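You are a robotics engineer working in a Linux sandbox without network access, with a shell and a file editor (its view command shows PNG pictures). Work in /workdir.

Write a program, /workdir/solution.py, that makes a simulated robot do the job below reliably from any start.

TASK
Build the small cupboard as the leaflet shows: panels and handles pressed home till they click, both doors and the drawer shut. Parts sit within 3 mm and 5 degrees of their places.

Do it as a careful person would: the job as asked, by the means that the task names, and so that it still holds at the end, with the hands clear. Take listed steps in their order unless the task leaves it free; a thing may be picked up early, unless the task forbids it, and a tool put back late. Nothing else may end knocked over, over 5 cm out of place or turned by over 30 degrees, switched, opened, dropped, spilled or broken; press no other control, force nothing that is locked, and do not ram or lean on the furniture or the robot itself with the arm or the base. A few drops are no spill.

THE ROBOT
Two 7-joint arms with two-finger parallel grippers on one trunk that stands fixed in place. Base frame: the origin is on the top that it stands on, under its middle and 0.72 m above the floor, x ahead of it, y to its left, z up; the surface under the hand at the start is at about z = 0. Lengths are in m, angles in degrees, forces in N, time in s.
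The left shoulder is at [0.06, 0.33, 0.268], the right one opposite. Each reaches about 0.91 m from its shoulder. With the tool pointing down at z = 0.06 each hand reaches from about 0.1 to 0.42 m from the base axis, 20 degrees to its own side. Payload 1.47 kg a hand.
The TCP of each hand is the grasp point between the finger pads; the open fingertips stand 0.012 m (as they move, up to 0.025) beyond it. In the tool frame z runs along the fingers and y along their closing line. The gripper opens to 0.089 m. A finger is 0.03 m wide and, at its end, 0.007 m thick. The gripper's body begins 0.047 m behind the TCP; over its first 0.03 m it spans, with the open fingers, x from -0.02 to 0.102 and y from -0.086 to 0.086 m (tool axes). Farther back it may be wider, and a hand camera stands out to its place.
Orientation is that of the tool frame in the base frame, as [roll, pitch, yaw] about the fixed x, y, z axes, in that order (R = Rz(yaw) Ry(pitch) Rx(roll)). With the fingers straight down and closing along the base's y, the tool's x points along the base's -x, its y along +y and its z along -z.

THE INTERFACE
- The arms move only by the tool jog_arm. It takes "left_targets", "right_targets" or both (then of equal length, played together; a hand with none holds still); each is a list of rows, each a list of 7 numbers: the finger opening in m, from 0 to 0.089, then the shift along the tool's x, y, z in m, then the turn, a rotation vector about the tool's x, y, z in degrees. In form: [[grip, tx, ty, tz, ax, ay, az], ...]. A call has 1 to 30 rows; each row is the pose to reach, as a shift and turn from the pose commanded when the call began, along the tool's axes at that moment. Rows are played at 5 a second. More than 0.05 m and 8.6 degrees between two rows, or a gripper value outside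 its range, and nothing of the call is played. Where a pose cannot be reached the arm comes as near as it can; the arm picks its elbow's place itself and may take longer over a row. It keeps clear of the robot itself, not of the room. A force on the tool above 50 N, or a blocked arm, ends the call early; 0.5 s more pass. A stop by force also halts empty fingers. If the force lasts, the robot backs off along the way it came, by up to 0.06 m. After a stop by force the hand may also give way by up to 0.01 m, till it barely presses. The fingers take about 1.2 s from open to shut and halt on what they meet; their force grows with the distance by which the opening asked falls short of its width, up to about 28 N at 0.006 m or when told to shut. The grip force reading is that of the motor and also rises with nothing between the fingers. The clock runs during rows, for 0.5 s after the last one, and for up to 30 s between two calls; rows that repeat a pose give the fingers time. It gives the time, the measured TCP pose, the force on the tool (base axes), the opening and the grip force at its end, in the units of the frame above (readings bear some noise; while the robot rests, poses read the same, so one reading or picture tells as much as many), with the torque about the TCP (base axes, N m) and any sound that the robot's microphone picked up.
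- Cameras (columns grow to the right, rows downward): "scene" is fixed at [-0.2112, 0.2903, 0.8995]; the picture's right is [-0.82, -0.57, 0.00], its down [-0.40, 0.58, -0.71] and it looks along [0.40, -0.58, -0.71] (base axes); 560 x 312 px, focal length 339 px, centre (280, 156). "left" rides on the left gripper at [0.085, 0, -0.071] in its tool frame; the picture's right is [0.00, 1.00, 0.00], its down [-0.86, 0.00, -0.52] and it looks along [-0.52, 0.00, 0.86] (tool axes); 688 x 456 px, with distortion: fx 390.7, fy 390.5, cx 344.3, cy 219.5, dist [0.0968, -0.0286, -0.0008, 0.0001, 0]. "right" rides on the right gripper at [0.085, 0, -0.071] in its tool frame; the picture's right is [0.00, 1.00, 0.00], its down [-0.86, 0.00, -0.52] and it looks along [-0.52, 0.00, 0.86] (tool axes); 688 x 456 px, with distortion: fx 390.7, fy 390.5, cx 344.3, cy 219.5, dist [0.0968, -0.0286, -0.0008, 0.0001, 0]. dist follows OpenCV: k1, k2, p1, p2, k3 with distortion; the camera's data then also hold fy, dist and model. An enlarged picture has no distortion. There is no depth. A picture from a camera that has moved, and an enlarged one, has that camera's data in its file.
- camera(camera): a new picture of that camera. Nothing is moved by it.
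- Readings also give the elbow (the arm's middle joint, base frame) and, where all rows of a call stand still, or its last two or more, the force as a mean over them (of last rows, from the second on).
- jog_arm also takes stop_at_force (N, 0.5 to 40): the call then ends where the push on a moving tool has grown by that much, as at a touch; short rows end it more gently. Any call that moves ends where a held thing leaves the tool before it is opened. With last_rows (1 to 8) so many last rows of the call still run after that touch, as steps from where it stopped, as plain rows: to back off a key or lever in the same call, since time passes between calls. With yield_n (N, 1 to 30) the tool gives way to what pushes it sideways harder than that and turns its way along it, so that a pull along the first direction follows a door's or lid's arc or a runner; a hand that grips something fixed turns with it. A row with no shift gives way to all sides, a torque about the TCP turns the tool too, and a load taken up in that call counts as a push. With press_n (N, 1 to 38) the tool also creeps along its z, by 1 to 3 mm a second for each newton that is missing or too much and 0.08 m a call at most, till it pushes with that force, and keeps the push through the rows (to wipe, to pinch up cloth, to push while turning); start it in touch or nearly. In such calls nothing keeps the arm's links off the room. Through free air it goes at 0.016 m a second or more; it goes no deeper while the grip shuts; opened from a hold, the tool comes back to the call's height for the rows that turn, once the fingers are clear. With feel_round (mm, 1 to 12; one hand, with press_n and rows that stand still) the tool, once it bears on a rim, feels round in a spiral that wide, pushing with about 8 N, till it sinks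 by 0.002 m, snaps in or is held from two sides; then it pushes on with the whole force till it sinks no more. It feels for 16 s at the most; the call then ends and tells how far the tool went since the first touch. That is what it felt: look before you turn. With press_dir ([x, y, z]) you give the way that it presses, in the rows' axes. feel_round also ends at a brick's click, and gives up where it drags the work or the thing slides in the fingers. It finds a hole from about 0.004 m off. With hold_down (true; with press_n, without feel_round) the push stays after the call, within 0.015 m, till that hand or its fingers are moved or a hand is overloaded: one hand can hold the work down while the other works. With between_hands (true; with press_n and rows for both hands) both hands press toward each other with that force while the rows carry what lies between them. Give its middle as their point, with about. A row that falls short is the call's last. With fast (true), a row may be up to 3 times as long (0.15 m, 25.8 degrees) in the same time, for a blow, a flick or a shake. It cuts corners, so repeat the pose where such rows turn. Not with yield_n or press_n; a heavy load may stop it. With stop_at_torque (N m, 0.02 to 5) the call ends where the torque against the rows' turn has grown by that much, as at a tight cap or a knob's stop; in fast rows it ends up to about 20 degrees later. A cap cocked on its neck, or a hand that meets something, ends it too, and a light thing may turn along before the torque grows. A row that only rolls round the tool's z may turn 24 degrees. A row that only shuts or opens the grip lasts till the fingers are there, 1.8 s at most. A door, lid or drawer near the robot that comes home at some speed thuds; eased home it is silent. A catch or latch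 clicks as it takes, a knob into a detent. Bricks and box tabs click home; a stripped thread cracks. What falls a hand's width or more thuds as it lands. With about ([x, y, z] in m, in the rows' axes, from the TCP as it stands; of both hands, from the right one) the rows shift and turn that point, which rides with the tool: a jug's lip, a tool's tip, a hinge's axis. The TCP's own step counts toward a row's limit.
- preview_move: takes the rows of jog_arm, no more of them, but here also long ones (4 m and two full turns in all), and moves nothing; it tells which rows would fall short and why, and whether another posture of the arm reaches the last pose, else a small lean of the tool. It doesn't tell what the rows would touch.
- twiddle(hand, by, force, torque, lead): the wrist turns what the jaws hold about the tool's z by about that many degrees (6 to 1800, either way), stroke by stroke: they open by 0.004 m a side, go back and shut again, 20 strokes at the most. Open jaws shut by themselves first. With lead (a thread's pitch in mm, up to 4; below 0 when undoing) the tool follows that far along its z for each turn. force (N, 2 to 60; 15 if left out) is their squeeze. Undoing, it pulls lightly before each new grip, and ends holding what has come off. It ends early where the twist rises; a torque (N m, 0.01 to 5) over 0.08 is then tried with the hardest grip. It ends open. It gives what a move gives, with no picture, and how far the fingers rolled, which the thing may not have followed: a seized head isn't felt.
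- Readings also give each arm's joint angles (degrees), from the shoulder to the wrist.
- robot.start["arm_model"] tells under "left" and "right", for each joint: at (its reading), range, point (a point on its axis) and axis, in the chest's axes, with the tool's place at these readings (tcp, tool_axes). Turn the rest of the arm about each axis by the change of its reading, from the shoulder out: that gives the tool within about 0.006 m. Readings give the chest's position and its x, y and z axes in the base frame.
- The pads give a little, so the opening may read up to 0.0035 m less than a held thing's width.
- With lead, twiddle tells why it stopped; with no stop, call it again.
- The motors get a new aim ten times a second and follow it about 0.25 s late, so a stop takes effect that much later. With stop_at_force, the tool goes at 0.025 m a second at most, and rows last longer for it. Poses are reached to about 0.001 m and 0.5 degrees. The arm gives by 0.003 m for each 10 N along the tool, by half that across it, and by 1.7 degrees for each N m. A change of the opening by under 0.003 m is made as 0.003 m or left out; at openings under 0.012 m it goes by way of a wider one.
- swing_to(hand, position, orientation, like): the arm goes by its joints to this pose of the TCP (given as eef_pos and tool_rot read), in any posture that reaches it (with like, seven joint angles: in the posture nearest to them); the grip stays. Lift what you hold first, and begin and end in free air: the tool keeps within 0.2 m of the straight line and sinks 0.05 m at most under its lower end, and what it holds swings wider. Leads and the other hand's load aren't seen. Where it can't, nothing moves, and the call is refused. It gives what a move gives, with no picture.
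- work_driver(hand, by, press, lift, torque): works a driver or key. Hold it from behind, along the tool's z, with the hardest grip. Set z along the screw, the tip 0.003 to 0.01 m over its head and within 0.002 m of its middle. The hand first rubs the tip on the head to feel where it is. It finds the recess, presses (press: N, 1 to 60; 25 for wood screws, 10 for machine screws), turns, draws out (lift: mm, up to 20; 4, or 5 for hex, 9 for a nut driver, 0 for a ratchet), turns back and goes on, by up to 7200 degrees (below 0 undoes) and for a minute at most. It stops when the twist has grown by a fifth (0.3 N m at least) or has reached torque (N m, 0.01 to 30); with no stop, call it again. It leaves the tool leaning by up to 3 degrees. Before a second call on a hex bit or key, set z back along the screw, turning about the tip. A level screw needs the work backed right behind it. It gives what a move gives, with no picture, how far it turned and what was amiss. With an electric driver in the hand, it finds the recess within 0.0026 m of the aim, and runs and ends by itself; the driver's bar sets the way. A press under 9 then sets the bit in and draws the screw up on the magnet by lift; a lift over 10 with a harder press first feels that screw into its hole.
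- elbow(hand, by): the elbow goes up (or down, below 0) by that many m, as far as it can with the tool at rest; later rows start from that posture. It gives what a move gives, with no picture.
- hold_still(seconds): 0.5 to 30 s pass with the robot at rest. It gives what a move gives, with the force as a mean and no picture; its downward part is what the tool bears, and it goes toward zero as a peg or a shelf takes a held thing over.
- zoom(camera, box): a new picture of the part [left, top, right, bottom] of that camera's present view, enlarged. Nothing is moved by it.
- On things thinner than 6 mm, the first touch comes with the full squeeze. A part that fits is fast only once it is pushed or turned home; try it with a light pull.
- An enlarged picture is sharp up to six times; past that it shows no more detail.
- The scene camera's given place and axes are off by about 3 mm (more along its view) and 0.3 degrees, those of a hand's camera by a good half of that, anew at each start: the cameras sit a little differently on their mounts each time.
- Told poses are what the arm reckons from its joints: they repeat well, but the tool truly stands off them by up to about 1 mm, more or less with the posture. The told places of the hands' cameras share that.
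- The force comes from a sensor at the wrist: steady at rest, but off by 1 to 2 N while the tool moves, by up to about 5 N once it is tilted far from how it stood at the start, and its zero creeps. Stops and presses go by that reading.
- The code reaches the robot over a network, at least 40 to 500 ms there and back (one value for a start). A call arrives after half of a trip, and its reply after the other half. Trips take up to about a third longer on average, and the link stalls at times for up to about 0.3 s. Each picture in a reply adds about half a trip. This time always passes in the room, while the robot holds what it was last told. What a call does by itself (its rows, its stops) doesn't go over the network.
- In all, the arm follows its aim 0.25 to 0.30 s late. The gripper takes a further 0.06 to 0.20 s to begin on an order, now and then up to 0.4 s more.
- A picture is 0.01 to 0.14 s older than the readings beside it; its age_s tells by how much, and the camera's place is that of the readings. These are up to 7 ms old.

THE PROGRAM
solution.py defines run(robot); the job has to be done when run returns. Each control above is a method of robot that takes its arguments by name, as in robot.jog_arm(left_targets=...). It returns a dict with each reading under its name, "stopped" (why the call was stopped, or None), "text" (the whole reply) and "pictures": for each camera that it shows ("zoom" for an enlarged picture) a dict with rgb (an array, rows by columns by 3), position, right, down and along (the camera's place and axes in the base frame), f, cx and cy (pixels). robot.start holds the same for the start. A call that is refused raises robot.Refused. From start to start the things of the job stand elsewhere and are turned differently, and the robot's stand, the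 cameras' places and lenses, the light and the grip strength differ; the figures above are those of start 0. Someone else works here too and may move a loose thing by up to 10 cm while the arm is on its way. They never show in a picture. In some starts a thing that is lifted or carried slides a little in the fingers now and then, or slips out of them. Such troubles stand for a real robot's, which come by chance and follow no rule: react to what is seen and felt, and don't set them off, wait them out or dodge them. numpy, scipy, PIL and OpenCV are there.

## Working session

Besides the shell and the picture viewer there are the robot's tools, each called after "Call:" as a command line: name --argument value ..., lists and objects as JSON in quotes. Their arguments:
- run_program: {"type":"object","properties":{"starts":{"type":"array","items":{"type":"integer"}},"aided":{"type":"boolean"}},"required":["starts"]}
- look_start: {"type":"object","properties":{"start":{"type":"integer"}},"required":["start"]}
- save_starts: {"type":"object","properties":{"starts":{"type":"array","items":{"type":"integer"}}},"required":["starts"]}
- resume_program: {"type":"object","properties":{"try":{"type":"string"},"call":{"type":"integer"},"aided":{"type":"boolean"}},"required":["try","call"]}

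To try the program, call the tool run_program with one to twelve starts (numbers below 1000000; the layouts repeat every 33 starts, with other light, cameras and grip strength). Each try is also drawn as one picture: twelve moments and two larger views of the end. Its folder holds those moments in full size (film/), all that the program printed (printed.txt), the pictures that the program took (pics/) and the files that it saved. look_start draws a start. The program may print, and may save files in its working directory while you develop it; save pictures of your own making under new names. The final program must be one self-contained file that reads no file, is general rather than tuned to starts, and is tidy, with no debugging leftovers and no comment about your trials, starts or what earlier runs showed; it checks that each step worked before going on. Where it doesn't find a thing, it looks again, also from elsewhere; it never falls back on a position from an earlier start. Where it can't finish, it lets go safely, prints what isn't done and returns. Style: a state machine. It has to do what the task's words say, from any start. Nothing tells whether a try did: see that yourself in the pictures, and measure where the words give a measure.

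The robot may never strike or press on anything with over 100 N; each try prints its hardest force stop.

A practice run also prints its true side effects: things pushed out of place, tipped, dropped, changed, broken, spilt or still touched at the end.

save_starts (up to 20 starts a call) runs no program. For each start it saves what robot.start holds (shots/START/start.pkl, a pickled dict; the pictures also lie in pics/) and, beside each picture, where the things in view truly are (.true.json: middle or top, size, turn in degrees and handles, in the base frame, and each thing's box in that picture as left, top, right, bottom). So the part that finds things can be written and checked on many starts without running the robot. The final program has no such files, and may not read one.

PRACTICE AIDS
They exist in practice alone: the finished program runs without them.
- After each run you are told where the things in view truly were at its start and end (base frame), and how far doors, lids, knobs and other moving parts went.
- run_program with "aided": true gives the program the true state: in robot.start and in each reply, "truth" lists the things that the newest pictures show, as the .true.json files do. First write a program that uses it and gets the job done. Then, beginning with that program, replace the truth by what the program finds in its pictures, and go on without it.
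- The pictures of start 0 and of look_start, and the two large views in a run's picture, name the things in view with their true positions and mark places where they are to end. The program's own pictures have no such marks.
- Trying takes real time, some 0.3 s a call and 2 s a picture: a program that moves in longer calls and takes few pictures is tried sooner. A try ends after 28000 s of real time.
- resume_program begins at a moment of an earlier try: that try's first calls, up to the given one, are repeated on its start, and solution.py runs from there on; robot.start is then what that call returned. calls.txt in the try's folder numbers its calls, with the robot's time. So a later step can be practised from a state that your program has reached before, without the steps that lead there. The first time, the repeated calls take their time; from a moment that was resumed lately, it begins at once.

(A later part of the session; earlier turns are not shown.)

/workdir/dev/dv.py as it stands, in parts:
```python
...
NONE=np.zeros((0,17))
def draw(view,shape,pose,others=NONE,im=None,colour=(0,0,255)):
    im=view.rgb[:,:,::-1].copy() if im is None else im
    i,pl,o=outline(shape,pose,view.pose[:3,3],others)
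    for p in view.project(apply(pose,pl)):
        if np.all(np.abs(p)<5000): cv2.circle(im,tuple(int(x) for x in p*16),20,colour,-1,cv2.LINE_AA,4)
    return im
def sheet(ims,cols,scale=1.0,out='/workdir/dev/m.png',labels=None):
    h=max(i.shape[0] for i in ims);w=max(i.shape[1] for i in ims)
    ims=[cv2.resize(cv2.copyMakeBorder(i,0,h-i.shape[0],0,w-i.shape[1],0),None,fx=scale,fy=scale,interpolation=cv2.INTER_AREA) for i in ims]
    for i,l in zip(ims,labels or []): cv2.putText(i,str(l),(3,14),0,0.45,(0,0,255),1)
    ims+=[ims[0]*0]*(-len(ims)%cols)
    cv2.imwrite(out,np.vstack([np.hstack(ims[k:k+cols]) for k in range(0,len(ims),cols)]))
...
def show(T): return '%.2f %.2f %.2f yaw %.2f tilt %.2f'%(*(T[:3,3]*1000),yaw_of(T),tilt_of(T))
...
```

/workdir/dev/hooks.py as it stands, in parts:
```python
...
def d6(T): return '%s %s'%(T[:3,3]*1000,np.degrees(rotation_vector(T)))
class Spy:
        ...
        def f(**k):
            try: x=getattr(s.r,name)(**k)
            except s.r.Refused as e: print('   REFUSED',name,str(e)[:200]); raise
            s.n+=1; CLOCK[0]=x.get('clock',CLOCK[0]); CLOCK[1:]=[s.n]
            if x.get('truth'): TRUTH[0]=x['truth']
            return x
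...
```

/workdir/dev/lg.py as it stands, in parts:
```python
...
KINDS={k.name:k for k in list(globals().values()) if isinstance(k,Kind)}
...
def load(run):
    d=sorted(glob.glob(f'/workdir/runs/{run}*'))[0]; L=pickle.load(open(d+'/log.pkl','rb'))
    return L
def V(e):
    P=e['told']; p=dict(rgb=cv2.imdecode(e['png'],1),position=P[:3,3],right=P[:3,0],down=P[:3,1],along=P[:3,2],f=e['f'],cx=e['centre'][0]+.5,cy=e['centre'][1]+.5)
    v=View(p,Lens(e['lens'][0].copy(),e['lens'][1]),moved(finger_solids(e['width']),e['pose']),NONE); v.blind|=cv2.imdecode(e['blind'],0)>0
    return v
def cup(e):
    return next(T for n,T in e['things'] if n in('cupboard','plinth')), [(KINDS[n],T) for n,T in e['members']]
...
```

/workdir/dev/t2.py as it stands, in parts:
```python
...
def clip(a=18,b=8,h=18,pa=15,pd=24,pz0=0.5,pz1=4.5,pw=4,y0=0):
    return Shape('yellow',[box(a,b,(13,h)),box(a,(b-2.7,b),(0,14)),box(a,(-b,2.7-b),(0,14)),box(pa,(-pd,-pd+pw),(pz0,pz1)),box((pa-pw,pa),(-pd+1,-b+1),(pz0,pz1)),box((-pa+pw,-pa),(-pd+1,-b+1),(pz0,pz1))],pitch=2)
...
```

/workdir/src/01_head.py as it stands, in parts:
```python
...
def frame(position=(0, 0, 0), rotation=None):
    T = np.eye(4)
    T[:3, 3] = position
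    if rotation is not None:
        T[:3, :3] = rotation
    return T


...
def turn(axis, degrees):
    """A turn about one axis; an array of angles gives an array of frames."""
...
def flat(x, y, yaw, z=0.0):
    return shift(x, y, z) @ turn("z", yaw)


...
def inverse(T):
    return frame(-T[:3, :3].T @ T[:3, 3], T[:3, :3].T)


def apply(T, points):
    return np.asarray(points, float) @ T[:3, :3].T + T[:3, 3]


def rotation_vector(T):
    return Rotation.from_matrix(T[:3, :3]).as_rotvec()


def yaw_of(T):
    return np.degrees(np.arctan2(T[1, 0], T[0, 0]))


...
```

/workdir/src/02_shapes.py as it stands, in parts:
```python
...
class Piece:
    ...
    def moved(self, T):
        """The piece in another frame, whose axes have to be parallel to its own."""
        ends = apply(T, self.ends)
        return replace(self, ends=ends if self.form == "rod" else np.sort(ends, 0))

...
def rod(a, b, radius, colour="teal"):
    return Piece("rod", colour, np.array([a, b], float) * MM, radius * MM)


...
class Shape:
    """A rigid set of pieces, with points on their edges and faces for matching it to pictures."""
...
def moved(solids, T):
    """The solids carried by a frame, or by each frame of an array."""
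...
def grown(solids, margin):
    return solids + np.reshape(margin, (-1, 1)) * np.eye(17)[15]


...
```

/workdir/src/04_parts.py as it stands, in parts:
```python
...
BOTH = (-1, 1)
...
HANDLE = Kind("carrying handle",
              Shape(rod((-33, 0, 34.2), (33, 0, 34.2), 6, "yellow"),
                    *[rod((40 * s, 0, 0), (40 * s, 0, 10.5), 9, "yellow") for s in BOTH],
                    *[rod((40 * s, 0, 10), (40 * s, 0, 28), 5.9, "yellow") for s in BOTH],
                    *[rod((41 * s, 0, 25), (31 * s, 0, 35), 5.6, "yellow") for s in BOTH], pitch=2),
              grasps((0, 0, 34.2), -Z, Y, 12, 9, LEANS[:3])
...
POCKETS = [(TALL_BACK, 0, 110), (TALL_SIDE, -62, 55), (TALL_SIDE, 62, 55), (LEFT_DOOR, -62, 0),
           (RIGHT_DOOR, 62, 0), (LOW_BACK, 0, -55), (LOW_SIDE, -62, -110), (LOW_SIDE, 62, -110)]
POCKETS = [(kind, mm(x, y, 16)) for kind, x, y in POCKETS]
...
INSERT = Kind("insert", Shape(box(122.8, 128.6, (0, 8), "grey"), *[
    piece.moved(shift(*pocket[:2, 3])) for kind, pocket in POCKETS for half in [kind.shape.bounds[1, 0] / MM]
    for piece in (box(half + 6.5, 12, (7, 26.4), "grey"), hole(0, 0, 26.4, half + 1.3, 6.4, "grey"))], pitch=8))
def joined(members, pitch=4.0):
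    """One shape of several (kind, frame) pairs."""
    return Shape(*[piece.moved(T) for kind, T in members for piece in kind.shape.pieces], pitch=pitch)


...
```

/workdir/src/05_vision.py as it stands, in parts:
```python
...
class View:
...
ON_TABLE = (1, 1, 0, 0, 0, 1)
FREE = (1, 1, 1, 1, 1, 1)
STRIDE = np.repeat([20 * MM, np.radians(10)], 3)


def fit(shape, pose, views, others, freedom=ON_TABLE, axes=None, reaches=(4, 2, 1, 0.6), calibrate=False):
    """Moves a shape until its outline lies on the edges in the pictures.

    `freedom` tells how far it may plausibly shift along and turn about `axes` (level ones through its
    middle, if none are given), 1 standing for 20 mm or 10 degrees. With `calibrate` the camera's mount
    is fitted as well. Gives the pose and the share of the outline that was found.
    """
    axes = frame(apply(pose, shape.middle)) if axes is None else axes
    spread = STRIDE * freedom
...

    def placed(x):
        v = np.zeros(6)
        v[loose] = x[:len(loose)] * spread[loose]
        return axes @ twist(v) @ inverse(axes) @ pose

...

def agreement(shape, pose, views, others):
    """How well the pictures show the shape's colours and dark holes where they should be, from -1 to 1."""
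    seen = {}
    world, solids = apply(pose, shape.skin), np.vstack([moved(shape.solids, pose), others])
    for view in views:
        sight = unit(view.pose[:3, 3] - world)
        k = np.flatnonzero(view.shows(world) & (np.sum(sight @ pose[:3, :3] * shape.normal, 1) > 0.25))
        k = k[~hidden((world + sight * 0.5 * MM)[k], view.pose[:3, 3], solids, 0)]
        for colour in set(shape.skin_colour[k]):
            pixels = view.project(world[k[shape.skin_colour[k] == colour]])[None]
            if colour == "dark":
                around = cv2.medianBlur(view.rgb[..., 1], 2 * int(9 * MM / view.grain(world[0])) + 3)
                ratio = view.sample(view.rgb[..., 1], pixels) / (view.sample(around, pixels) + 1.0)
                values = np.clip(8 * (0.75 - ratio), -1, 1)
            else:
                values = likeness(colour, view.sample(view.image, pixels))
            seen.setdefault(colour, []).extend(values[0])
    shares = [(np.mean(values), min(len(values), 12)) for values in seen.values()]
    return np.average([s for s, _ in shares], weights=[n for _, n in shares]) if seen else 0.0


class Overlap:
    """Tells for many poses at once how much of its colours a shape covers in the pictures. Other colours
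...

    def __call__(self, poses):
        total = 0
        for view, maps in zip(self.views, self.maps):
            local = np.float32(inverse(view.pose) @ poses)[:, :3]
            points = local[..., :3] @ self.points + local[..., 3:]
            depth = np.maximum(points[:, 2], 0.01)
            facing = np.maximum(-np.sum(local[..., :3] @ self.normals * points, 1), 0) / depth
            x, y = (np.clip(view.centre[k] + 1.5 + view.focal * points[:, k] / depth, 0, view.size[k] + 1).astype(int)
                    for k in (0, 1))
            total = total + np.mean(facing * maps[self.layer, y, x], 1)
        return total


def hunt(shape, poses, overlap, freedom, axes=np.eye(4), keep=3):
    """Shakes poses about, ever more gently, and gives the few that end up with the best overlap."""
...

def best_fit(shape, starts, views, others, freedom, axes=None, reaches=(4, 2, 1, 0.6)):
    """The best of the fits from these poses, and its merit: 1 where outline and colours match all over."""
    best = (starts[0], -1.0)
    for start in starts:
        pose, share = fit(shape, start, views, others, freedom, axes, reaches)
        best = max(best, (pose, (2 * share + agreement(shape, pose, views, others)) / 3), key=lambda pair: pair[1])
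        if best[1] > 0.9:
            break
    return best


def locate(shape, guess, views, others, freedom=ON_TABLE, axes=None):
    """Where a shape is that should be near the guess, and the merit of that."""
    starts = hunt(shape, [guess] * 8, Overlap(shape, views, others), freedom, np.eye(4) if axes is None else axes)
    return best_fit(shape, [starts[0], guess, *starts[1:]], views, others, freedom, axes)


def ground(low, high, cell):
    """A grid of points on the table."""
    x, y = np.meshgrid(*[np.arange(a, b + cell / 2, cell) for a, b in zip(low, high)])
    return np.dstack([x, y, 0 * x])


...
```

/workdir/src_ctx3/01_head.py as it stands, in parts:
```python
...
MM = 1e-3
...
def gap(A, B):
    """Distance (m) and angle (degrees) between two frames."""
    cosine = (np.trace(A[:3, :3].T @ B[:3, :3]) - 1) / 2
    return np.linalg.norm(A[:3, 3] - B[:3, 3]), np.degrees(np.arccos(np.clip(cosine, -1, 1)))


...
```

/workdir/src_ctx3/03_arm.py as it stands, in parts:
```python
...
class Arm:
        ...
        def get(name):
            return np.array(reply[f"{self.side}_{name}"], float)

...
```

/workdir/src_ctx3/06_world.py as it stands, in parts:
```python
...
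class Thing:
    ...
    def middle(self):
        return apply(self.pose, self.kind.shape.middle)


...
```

View /workdir/dev/m.png

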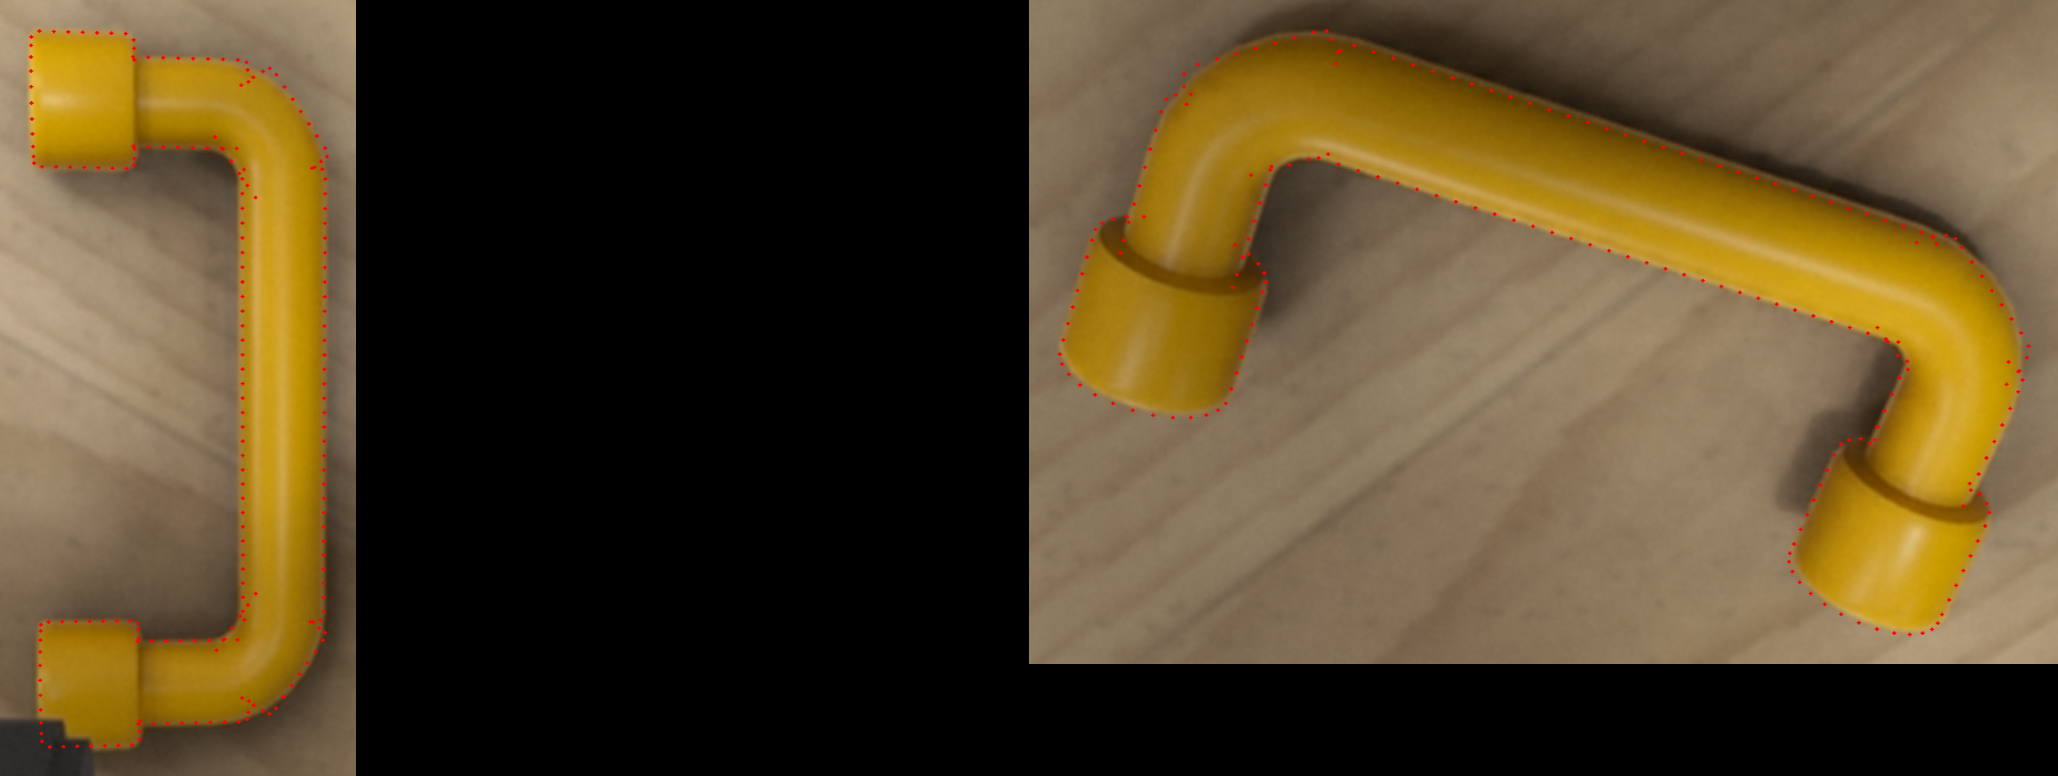

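```bash
cd /workdir; python - <<'E'
import sys; sys.path.insert(0,'/workdir/dev'); from sub import sub
sub('src/04_parts.py','''Shape(rod((-33, 0, 34.2), (33, 0, 34.2), 6, "yellow"),
                    *[rod((40 * s, 0, 0), (40 * s, 0, 10.5), 9, "yellow") for s in BOTH],
                    *[rod((40 * s, 0, 10), (40 * s, 0, 28), 5.9, "yellow") for s in BOTH],
                    *[rod((41 * s, 0, 25), (31 * s, 0, 35), 5.6, "yellow") for s in BOTH], pitch=2),''','''Shape(rod((-31, 0, 34.2), (31, 0, 34.2), 5.9, "yellow"),
                    *[rod((40 * s, 0, 0), (40 * s, 0, 13.3), 8.9, "yellow") for s in BOTH],
                    *[rod((40 * s, 0, 6), (40 * s, 0, 27), 5.9, "yellow") for s in BOTH],
                    *[rod((40 * s, 0, 27), (32 * s, 0, 34.5), 5.9, "yellow") for s in BOTH], pitch=2),''')
E
cat > dev/bench.py <<'E'
exec(open('/workdir/dev/lg.py').read().split("if __name__")[0])
rng=np.random.default_rng(1); RES={}
def solids_of_entry(e,skip=()):
    return np.vstack([NONE]+[moved((joined(cup(e)[1]) if n=='cupboard' else KINDS[n].shape).solids,T) for k,(n,T) in enumerate(e['things']) if k not in skip and n!='board'])
only=os.environ.get('K') if (os:=__import__('os')) else None
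for run in sys.argv[1:]:
    L=load(run)
    for e in L:
        if e['who'][-1]!='observe' or not e['fits'] or not e['truth']: continue
        T,q,P=max(e['fits'],key=lambda f:f[1]); k=min(range(len(e['things'])),key=lambda k:gap(e['things'][k][1],P)[0]); name=e['things'][k][0]
        if only and only not in name: continue
        v=V(e); skip=[k]; fr=ON_TABLE; axes=None; size=(7,3)
        sh=joined(cup(e)[1]) if name=='cupboard' else KINDS[name].shape
        I=next(T for n,T in e['things'] if n=='insert')
        pock=lambda n,T: next((p for kk,p in POCKETS if kk.name==n and gap(I@p,T)[0]<.012),None)
        if name=='insert':
            skip+=[j for j,(n,T) in enumerate(e['things']) if pock(n,T) is not None]
            sh=joined([(INSERT,np.eye(4))]+[(KINDS[e['things'][j][0]],pock(*e['things'][j])) for j in skip[1:]],6)
        g=P@flat(*rng.uniform(-1,1,2)*size[0]*MM,rng.uniform(-1,1)*size[1])
        if pock(name,P) is not None: fr=(.2,.15,0,.5,0,.15); g=P@flat(*rng.uniform(-1,1,2)*2.5*MM,rng.uniform(-1,1)*.5); axes=g
        oth=solids_of_entry(e,skip); t=time.time()
        R,m=locate(sh,g,[v],oth,fr,axes); t=time.time()-t
        key={'cupboard':'plinth','left door':'pink','right door':'pink'}.get(name,name)
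        c=apply(R,[0,0,0] if name in('cupboard','plinth') else sh.middle); tt=min([t for t in e['truth'] if key in t['name']],key=lambda t:np.linalg.norm(c-t['centre']),default=None)
        if tt is None: continue
        err=(R[:3,:3].T@((c-tt['centre'])*[1,1,0]))*1000; err=np.r_[err[0],np.hypot(*err[1:])*np.sign(err[1]+err[2]),(yaw_of(R)-tt['yaw']+45)%90-45]
        RES.setdefault(name,[]).append((*err,m,t))
        if np.abs(err[:2]).max()>2.2 or m<.7 or only: print(run,e['n'],name,'err',err,'m %.2f agree %.2f old q %.2f'%(m,agreement(sh,R,[v],oth),q))
for n,r in RES.items():
    r=np.array(r); print('%-16s n%3d mean %s sd %s merit %.2f min %.2f t %.1f'%(n,len(r),r[:,:3].mean(0),r[:,:3].std(0),r[:,3].mean(),r[:,3].min(),r[:,4].mean()))
E
time python dev/bench.py 026_start101 026_start104 026_start112 026_start125 020 024 025
```

```text
026_start101 18 tall back err [5.13 0.63 0.02] m 0.93 agree 1.00 old q 1.00
026_start104 17 tall back err [11.14  2.93 -0.72] m 0.97 agree 1.00 old q 1.00
026_start112 17 tall back err [ 9.42  0.45 -0.23] m 0.99 agree 1.00 old q 1.00
026_start112 40 cupboard err [ 0.36 -4.47  0.23] m 0.61 agree 0.66 old q 0.73
026_start112 51 carrying handle err [ 1.69 -1.35  0.57] m 0.66 agree 0.84 old q 0.50
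026_start112 61 cupboard err [-5.74 -8.92 10.09] m 0.24 agree 0.29 old q 0.20
026_start112 62 cupboard err [10.2   4.87 15.84] m 0.18 agree 0.25 old q 0.18
026_start125 25 cupboard err [-0.2  -4.75  0.01] m 0.58 agree 0.77 old q 0.74
020 25 cupboard err [ 1.67 -5.5  -0.07] m 0.50 agree 0.59 old q 0.69
020 26 low side err [ 0.72 -3.18  0.27] m 1.00 agree 1.00 old q 0.98
020 27 cupboard err [2.46 1.03 0.12] m 0.84 agree 0.83 old q 0.60
020 34 cupboard err [-54.42 -55.78  11.39] m 0.40 agree 0.99 old q 0.00
020 35 cupboard err [ 62.82 -47.22  34.58] m 0.39 agree 0.98 old q 0.00
024 0 carrying handle err [-0.67 -2.67  0.18] m 0.80 agree 0.98 old q 0.63
024 2 carrying handle err [ 6.33 -2.35  1.22] m 0.69 agree 1.00 old q 0.69
025 2 cupboard err [2.41 0.59 0.05] m 0.87 agree 0.93 old q 0.59
025 4 cupboard err [2.64 0.78 0.31] m 0.84 agree 0.94 old q 0.56
insert           n 10 mean [ 0.04  0.32 -0.07] sd [0.57 1.05 0.23] merit 0.88 min 0.78 t 0.5
tall back        n  4 mean [ 6.15  1.42 -0.31] sd [4.72 0.99 0.27] merit 0.97 min 0.93 t 0.1
cupboard         n 60 mean [ 0.55 -1.36  1.33] sd [10.86  9.53  5.13] merit 0.85 min 0.18 t 0.4
tall side        n  9 mean [ 0.27  0.86 -0.18] sd [0.72 0.26 0.26] merit 0.96 min 0.82 t 0.1
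left door        n  6 mean [ 0.15  0.17 -0.19] sd [0.58 0.63 0.16] merit 0.86 min 0.71 t 0.2
right door       n  5 mean [ 0.03  0.24 -0.17] sd [0.53 0.31 0.21] merit 0.81 min 0.75 t 0.2
door handle      n 10 mean [ 0.85 -0.35 -0.09] sd [0.76 0.61 0.27] merit 0.99 min 0.96 t 0.1
shelf            n  2 mean [-0.28  1.3   0.01] sd [0.44 0.39 0.06] merit 0.85 min 0.84 t 0.3
low back         n  2 mean [0.74 0.21 0.03] sd [0.52 0.42 0.06] merit 0.96 min 0.96 t 0.1
low side         n  4 mean [ 0.4  -0.92  0.07] sd [0.52 1.5  0.14] merit 0.97 min 0.88 t 0.1
top              n  2 mean [-0.31 -0.72 -0.04] sd [0.31 0.2  0.3 ] merit 1.00 min 1.00 t 0.1
carrying handle  n  9 mean [ 0.68 -0.68  0.27] sd [2.1  1.36 0.47] merit 0.84 min 0.66 t 0.1
drawer           n  2 mean [-0.6   0.78  0.55] sd [0.22 1.32 0.3 ] merit 0.93 min 0.92 t 0.1
real	0m50.344s
user	0m59.947s
sys	0m0.364s
```

```bash
cd /workdir; cat > dev/t24.py <<'E'
exec(open('/workdir/dev/bench.py').read().split("for run in")[0])
ims=[]
for run,n in (('026_start112',40),('026_start125',25),('020',25),('024',2),('020',34),('026_start112',51)):
    e=load(run)[n]; T,q,P=max(e['fits'],key=lambda f:f[1]); k=min(range(len(e['things'])),key=lambda k:gap(e['things'][k][1],P)[0]); name=e['things'][k][0]
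    v=V(e); sh=joined(cup(e)[1]) if name=='cupboard' else KINDS[name].shape; oth=solids_of_entry(e,[k])
    O=Overlap(sh,[v],oth); H=hunt(sh,[T]*8,O,ON_TABLE); print(run,n,[d6(inverse(T)@h) for h in H],O(np.array([T,*H])))
    R,s=fit(sh,T,[v],oth); print('   fit from T',d6(inverse(T)@R),s,agreement(sh,R,[v],oth))
    im=draw(v,sh,R,oth); m=np.uint8(127+127*O.maps[0][np.argmax(np.bincount(O.layer))][1:-1,1:-1]); ims+=[im,cv2.cvtColor(m,cv2.COLOR_GRAY2BGR)]
sheet(ims,4,.62)
E
python dev/t24.py
```

```text
026_start112 40 ['[ -2.26 -19.67   0.  ] [0.   0.   1.84]', '[ -2.3  -19.83   0.  ] [0.   0.   1.63]', '[-1.52 -6.79  0.  ] [ 0.    0.   -3.05]'] [0.19 0.2  0.2  0.2 ]
   fit from T [-0.06  0.08  0.  ] [0.   0.   0.29] 0.8739837398373984 0.9734564572572708
026_start125 25 ['[-2.59 -3.91  0.  ] [ 0.    0.   -1.44]', '[-2.01 -4.2   0.  ] [ 0.    0.   -1.24]', '[-2.   -4.33 -0.  ] [ 0.    0.   -1.31]'] [0.17 0.18 0.18 0.18]
   fit from T [-0.05 -0.11  0.  ] [0.   0.   0.25] 0.6893203883495146 0.9724189134744498
020 25 ['[ -0.13 -10.37   0.  ] [0.   0.   0.88]', '[  0.18 -10.2    0.  ] [0.  0.  1.6]', '[-0.68 -9.74  0.  ] [0.   0.   1.56]'] [0.19 0.21 0.21 0.21]
   fit from T [-0.02  0.13  0.  ] [0.   0.   0.11] 0.8154981549815498 0.8336827363122586
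024 2 ['[ 3.65 -0.36  0.  ] [0.   0.   1.46]', '[ 3.87 -0.16  0.  ] [0.   0.   1.68]', '[ 3.96 -0.59  0.  ] [0.   0.   0.88]'] [0.21 0.22 0.22 0.22]
   fit from T [3.05 0.3  0.  ] [0.   0.   2.33] 0.4576271186440678 1.0
020 34 ['[-48.35 -59.33   0.  ] [0.  0.  6.8]', '[-48.18 -59.11  -0.  ] [0.   0.   6.67]', '[-48.7 -59.1   0. ] [0.   0.   6.22]'] [0.19 0.22 0.22 0.22]
   fit from T [0. 0. 0.] [0. 0. 0.] 0.0 1.0
026_start112 51 ['[-0.21  0.02  0.13] [ 0.    0.41 -0.05]', '[-0.3  -0.   -0.02] [-0.    0.9  -0.11]', '[-0.33  0.    0.  ] [-0.    0.93 -0.12]'] [0.33 0.34 0.34 0.34]
   fit from T [-0.07  0.05  0.4 ] [ 0.    0.23 -0.03] 0.8048780487804879 1.0
```

View /workdir/dev/m.png

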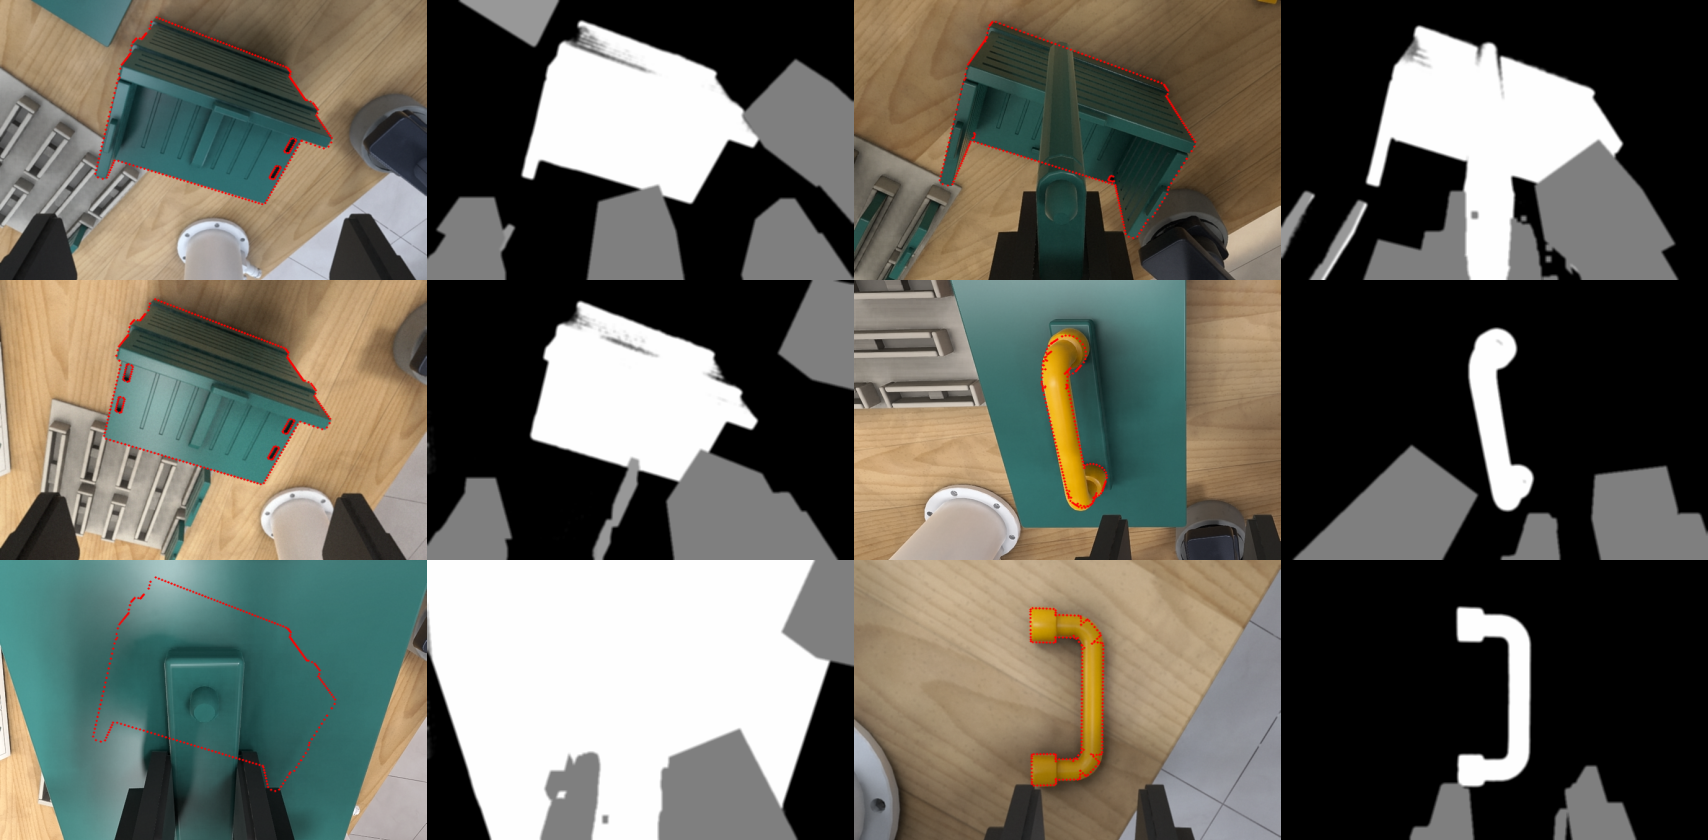

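```bash
cd /workdir; python - <<'E'
import sys; sys.path.insert(0,'/workdir/dev'); from sub import sub
f='src/05_vision.py'
s=open(f).read()
a=s.index('def fit('); b=s.index('    def placed(x):')
s=s[:a]+'''def fit(shape, pose, views, others, freedom=ON_TABLE, axes=None, reaches=FINE, start=None, calibrate=False):
    """Moves a shape until its outline lies on the edges in the pictures.

    `freedom` tells how far it may plausibly shift from the pose along and turn about `axes` (level ones
    through its middle, if none are given), 1 standing for 20 mm or 10 degrees. With `calibrate` the
    camera's mount is fitted as well. Gives the pose and the share of the outline that was found.
    """
    axes = frame(apply(pose, shape.middle)) if axes is None else axes
    spread = STRIDE * freedom
    loose = np.flatnonzero(spread)
    mount = views[0].lens.mount
    mount_spread = np.repeat([1.5 * MM, np.radians(0.2)], 3)
    away = inverse(axes) @ (pose if start is None else start) @ inverse(pose) @ axes
    x = np.r_[np.r_[away[:3, 3], rotation_vector(away)][loose] / spread[loose], mount / mount_spread if calibrate else []]

'''+s[b:]
a=s.index('def best_fit('); b=s.index('def ground(')
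s=s[:a]+'''def judged(shape, pose, views, others, *arguments):
    """A fitted pose and its merit, which is 1 where the outline and the colours match all over."""
    pose, share = fit(shape, pose, views, others, *arguments)
    return (2 * share + agreement(shape, pose, views, others)) / 3, pose


def locate(shape, guess, views, others, freedom=ON_TABLE, axes=None):
    """The merit and the pose of the best match of a shape that should be near the guess."""
    best = judged(shape, guess, views, others, freedom, axes)
    if best[0] < GOOD:
        rough = hunt(shape, [guess] * 8, Overlap(shape, views, others), freedom, np.eye(4) if axes is None else axes)
        for reaches, start in product(((12, 7, *FINE), FINE), (rough[0], guess, rough[-1])):
            merit, pose = judged(shape, guess, views, others, freedom, axes, reaches, start)
            best = (merit, pose) if merit > best[0] + 0.02 else best
            if best[0] > GOOD:
                break
    return best


'''+s[b:]
s=s.replace('''STRIDE =''','''FINE = (4, 2, 1, 0.6)
GOOD = 0.88
STRIDE =''')
open(f,'w').write(s)
sub('dev/bench.py','R,m=locate','m,R=locate')
sub('dev/bench.py',"v=V(e); skip=[k];","v=V(e); skip=[k]\n        if e['load'] and e['load'][0] in('top','shelf'): continue\n       ")
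sub('dev/bench.py',"for k,(n,T) in enumerate(e['things']) if k not in skip and n!='board'])","for k,(n,T) in enumerate(e['things']) if k not in skip and n!='board']+([moved(KINDS[e['load'][0]].shape.solids,e['pose']@e['load'][1])] if e['load'] else []))")
E
time python dev/bench.py 026_start101 026_start104 026_start112 026_start125 020 024 025
```

```text
026_start104 17 tall back err [ 2.63  1.14 -0.64] m 0.99 agree 1.00 old q 1.00
026_start112 51 carrying handle err [ 1.69 -1.35  0.58] m 0.66 agree 0.84 old q 0.50
026_start112 62 cupboard err [14.56  7.77 12.53] m 0.21 agree 0.25 old q 0.18
026_start125 17 tall back err [-0.02  3.67 -0.36] m 1.00 agree 1.00 old q 1.00
020 26 low side err [ 0.59 -3.02  0.17] m 1.00 agree 1.00 old q 0.98
020 27 cupboard err [2.46 1.03 0.12] m 0.84 agree 0.83 old q 0.60
024 0 carrying handle err [-1.54 -2.58  0.39] m 0.83 agree 0.93 old q 0.63
024 2 carrying handle err [ 6.36 -2.36  1.21] m 0.68 agree 1.00 old q 0.69
025 2 cupboard err [2.41 0.59 0.05] m 0.87 agree 0.93 old q 0.59
025 4 cupboard err [2.64 0.77 0.31] m 0.84 agree 0.94 old q 0.56
insert           n 10 mean [ 0.04  0.32 -0.07] sd [0.57 1.05 0.23] merit 0.88 min 0.78 t 0.7
tall back        n  4 mean [ 0.89  1.52 -0.3 ] sd [1.18 1.27 0.24] merit 1.00 min 0.99 t 0.1
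cupboard         n 58 mean [0.62 0.87 0.35] sd [2.02 1.02 1.63] merit 0.90 min 0.21 t 0.5
tall side        n  9 mean [ 0.3   0.84 -0.21] sd [0.72 0.25 0.26] merit 0.96 min 0.83 t 0.1
left door        n  6 mean [ 0.14  0.16 -0.16] sd [0.56 0.63 0.17] merit 0.86 min 0.71 t 0.3
right door       n  5 mean [ 0.02  0.22 -0.17] sd [0.51 0.31 0.22] merit 0.81 min 0.74 t 0.3
door handle      n 10 mean [ 0.85 -0.35 -0.08] sd [0.76 0.61 0.27] merit 0.99 min 0.96 t 0.1
shelf            n  2 mean [-0.28  1.3   0.01] sd [0.44 0.39 0.06] merit 0.85 min 0.84 t 0.5
low back         n  2 mean [0.34 0.73 0.04] sd [0.92 0.94 0.05] merit 0.98 min 0.96 t 0.0
low side         n  4 mean [ 0.19 -0.95  0.09] sd [0.43 1.34 0.11] merit 0.97 min 0.89 t 0.1
top              n  2 mean [-0.31 -0.72 -0.04] sd [0.31 0.19 0.3 ] merit 1.00 min 1.00 t 0.1
carrying handle  n  9 mean [ 0.59 -0.67  0.29] sd [2.19 1.34 0.47] merit 0.84 min 0.66 t 0.2
drawer           n  2 mean [-0.6   0.78  0.55] sd [0.22 1.32 0.3 ] merit 0.93 min 0.92 t 0.2
real	1m1.291s
user	1m14.760s
sys	0m0.299s
```

```bash
cd /workdir
python - <<'E'
import sys; sys.path.insert(0,'/workdir/dev'); from sub import sub
f='src/05_vision.py'
sub(f,'''def agreement(shape, pose, views, others):
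    """How well the pictures show the shape's colours and dark holes where they should be, from -1 to 1."""
''','''def agreement(shape, pose, views, others, plain=1.0):
    """How well the pictures show the shape's colours and dark holes where they should be, from -1 to 1.
    It is scaled by `plain` where only one of several colours would show."""
''')
sub(f,'''    return np.average([s for s, _ in shares], weights=[n for _, n in shares]) if seen else 0.0
''','''    scale = plain if len(seen) == 1 < len(set(shape.skin_colour)) else 1.0
    return scale * np.average([s for s, _ in shares], weights=[n for _, n in shares]) if seen else 0.0
''')
s=open(f).read()
a=s.index('    def __call__(self, poses):'); b=s.index('def judged(')
s=s[:a]+'''    @staticmethod
    def pixels(view, x, y, depth):
        return tuple(np.clip(view.centre[k] + 1.5 + view.focal * p / depth, 0, view.size[k] + 1).astype(int)
                     for k, p in ((1, y), (0, x)))

    def at(self, points):
        """How much the pictures speak for any of the colours at these points."""
        local = [apply(inverse(view.pose), points).T for view in self.views]
        return sum(maps.max(0)[self.pixels(view, x, y, np.maximum(z, 0.01))]
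                   for view, maps, (x, y, z) in zip(self.views, self.maps, local))

    def __call__(self, poses):
        total = 0
        for view, maps in zip(self.views, self.maps):
            local = np.float32(inverse(view.pose) @ poses)[:, :3]
            points = local[..., :3] @ self.points + local[..., 3:]
            depth = np.maximum(points[:, 2], 0.01)
            facing = np.maximum(-np.sum(local[..., :3] @ self.normals * points, 1), 0) / depth
            total += np.mean(facing * maps[(self.layer, *self.pixels(view, points[:, 0], points[:, 1], depth))], 1)
        return total


def posed(shape, middles, rotations):
    """The poses that put a shape's middle at these points, turned in these ways."""
    poses = np.tile(np.eye(4), (len(rotations), 1, 1))
    poses[:, :3, :3], poses[:, :3, 3] = rotations, middles - rotations @ shape.middle
    return poses


def hunt(shape, poses, overlap, freedom, axes=None, keep=3):
    """Shakes poses about, ever more gently, and gives the few that end up with the best overlap."""
    random, R = np.random.default_rng(0), np.eye(3) if axes is None else axes[:3, :3]
    poses = np.array(poses)
    scores = overlap(poses)
    for scale in np.geomspace(1, 0.05, 14):
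        best = np.argsort(-scores)[:max(keep, min(int(0.7 * len(poses)), 200))]
        poses = poses[best]
        tries = np.repeat(poses, max(6, 120 // len(poses)), 0)
        steps = scale * STRIDE * freedom * random.normal(size=(len(tries), 6)) * (random.random((len(tries), 6)) < 0.6)
        spins = Rotation.from_rotvec(steps[:, 3:] @ R.T)
        middles = tries[:, :3] @ np.r_[shape.middle, 1]
        pivots = middles if axes is None else axes[:3, 3]
        middles = pivots + spins.apply(middles - pivots) + steps[:, :3] @ R.T
        tries = posed(shape, middles, spins.as_matrix() @ tries[:, :3, :3]).reshape(len(poses), -1, 4, 4)
        tries = np.concatenate([poses[:, None], tries], 1)
        results = overlap(tries.reshape(-1, 4, 4)).reshape(len(poses), -1)
        poses, scores = tries[np.arange(len(poses)), results.argmax(1)], results.max(1)
    return list(poses[np.argsort(-scores)[:keep]])


'''+s[b:]
s=s.replace('freedom, np.eye(4) if axes is None else axes)','freedom, axes)').replace('(12, 7, *FINE)','WIDER').replace('GOOD = 0.88','WIDER = (12, 7, *FINE)\nGOOD = 0.88')
s=s.replace('''def ground(low''','''def seek(shape, near, radius, views, others, upright=False):
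    """The merit and the pose of the best match of a shape around a point, however it lies or leans."""
    random, best, known = np.random.default_rng(0), (0.0, None), others
    turns = turn("z", np.arange(4) * 90)[:, :3, :3] if upright else Rotation.create_group("O").as_matrix()
    freedom = np.array(ON_TABLE if upright else FREE) * [*[min(1, np.ptp(shape.bounds) / 0.1)] * 3, 2, 2, 2]
    for _ in range(4):
        overlap = Overlap(shape, views, known)
        points = near + random.normal(size=(60000, 3)) * radius / 2
        points[:, 2] = shape.middle[2] if upright else 0.25 * random.random(len(points)) ** 3
        points = points[np.argsort(-overlap.at(points) - 0.3 * len(views) * random.random(len(points)))[:400]]
        spins = turn("z", random.uniform(0, 90, 2000))[:, :3, :3] @ random.choice(turns, 2000)
        rough = hunt(shape, posed(shape, np.tile(points, (5, 1)), spins), overlap, freedom)[0]
        twins = posed(shape, apply(rough, shape.middle), rough[:3, :3] @ turns)
        for start in hunt(shape, twins, overlap, 0.4 * freedom, keep=8):
            if apply(start, shape.corners)[:, 2].min() > -0.03:
                found = judged(shape, start, views, others, freedom, None, WIDER if upright else WIDER[1:])
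                best = max(best, found, key=lambda pair: pair[0])
        if best[0] > 0.75:
            break
        known = np.vstack([known, grown(moved(shape.solids, rough), 0.02)])
    return best


def ground(low''')
open(f,'w').write(s)
E
cat > dev/t25.py <<'E'
exec(open('/workdir/dev/bench.py').read().split("for run in")[0])
ims=[]
def case(run,ns,name,near,r=.25,upright=False):
    L=load(run); e=L[ns[0]]; vs=[V(L[n]) for n in ns]
    k=[k for k,(n,T) in enumerate(e['things']) if n==name]; k=sorted(k,key=lambda k:np.linalg.norm(e['things'][k][1][:2,3]-near))[:1]
    sh=joined(cup(e)[1]) if name=='cupboard' else KINDS[name].shape; oth=solids_of_entry(e,k); t=time.time()
    m,T=seek(sh,np.r_[near,0],r,vs,oth,upright); print(run,name,'%.2f'%m,apply(T,sh.middle)*1000,show(T),'%.1fs'%(time.time()-t))
    ims.append(draw(vs[0],sh,T,oth))
case('026_start101',(34,35,36),'right door',(.42,.22))
case('026_start101',(38,39,40,41,42),'right door',(.3,.4),.7)
case('026_start112',(48,49),'carrying handle',(.25,-.4))
L=load('026_start112'); print([(e['n'],e['who'][-1]) for e in L[61:]])
case('026_start112',(63,64),'cupboard',(.244,.103),upright=True)
case('026_start112',(63,64,65,66),'drawer',(.244,.103))
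case('026_start112',(48,49),'drawer',(.4,-.3))
case('026_start101',(34,35,36),'carrying handle',(.42,.0))
case('026_start101',(38,39,40,41,42),'door handle',(.25,-.3))
case('026_start101',(38,39,40,41,42),'shelf',(.25,-.1))
sheet(ims,3,.75)
E
python dev/t25.py
```

```text
026_start101 right door 0.92 [480.82 280.95  41.82] 435.48 260.47 41.76 yaw 128.79 tilt 89.93 1.8s
026_start101 right door 0.33 [300.12 847.32 -17.94] 250.47 844.21 -17.07 yaw 93.69 tilt 90.84 2.9s
026_start112 carrying handle 0.79 [ 192.11 -442.      9.29] 182.39 -424.47 8.50 yaw 29.03 tilt 87.76 1.1s
[(61, 'observe'), (62, 'observe'), (63, 'look'), (64, 'look'), (65, 'look'), (66, 'look'), (67, 'overview'), (68, 'overview'), (69, 'overview'), (70, 'overview'), (71, 'overview'), (72, 'look')]Traceback (most recent call last):
  File "/workdir/dev/t25.py", line 13, in <module>
    case('026_start112',(63,64),'cupboard',(.244,.103),upright=True)
    ~~~~^^^^^^^^^^^^^^^^^^^^^^^^^^^^^^^^^^^^^^^^^^^^^^^^^^^^^^^^^^^^
  File "/workdir/dev/t25.py", line 6, in case
    sh=joined(cup(e)[1]) if name=='cupboard' else KINDS[name].shape; oth=solids_of_entry(e,k); t=time.time()
              ~~~^^^
  File "<string>", line 12, in cup
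StopIteration
```

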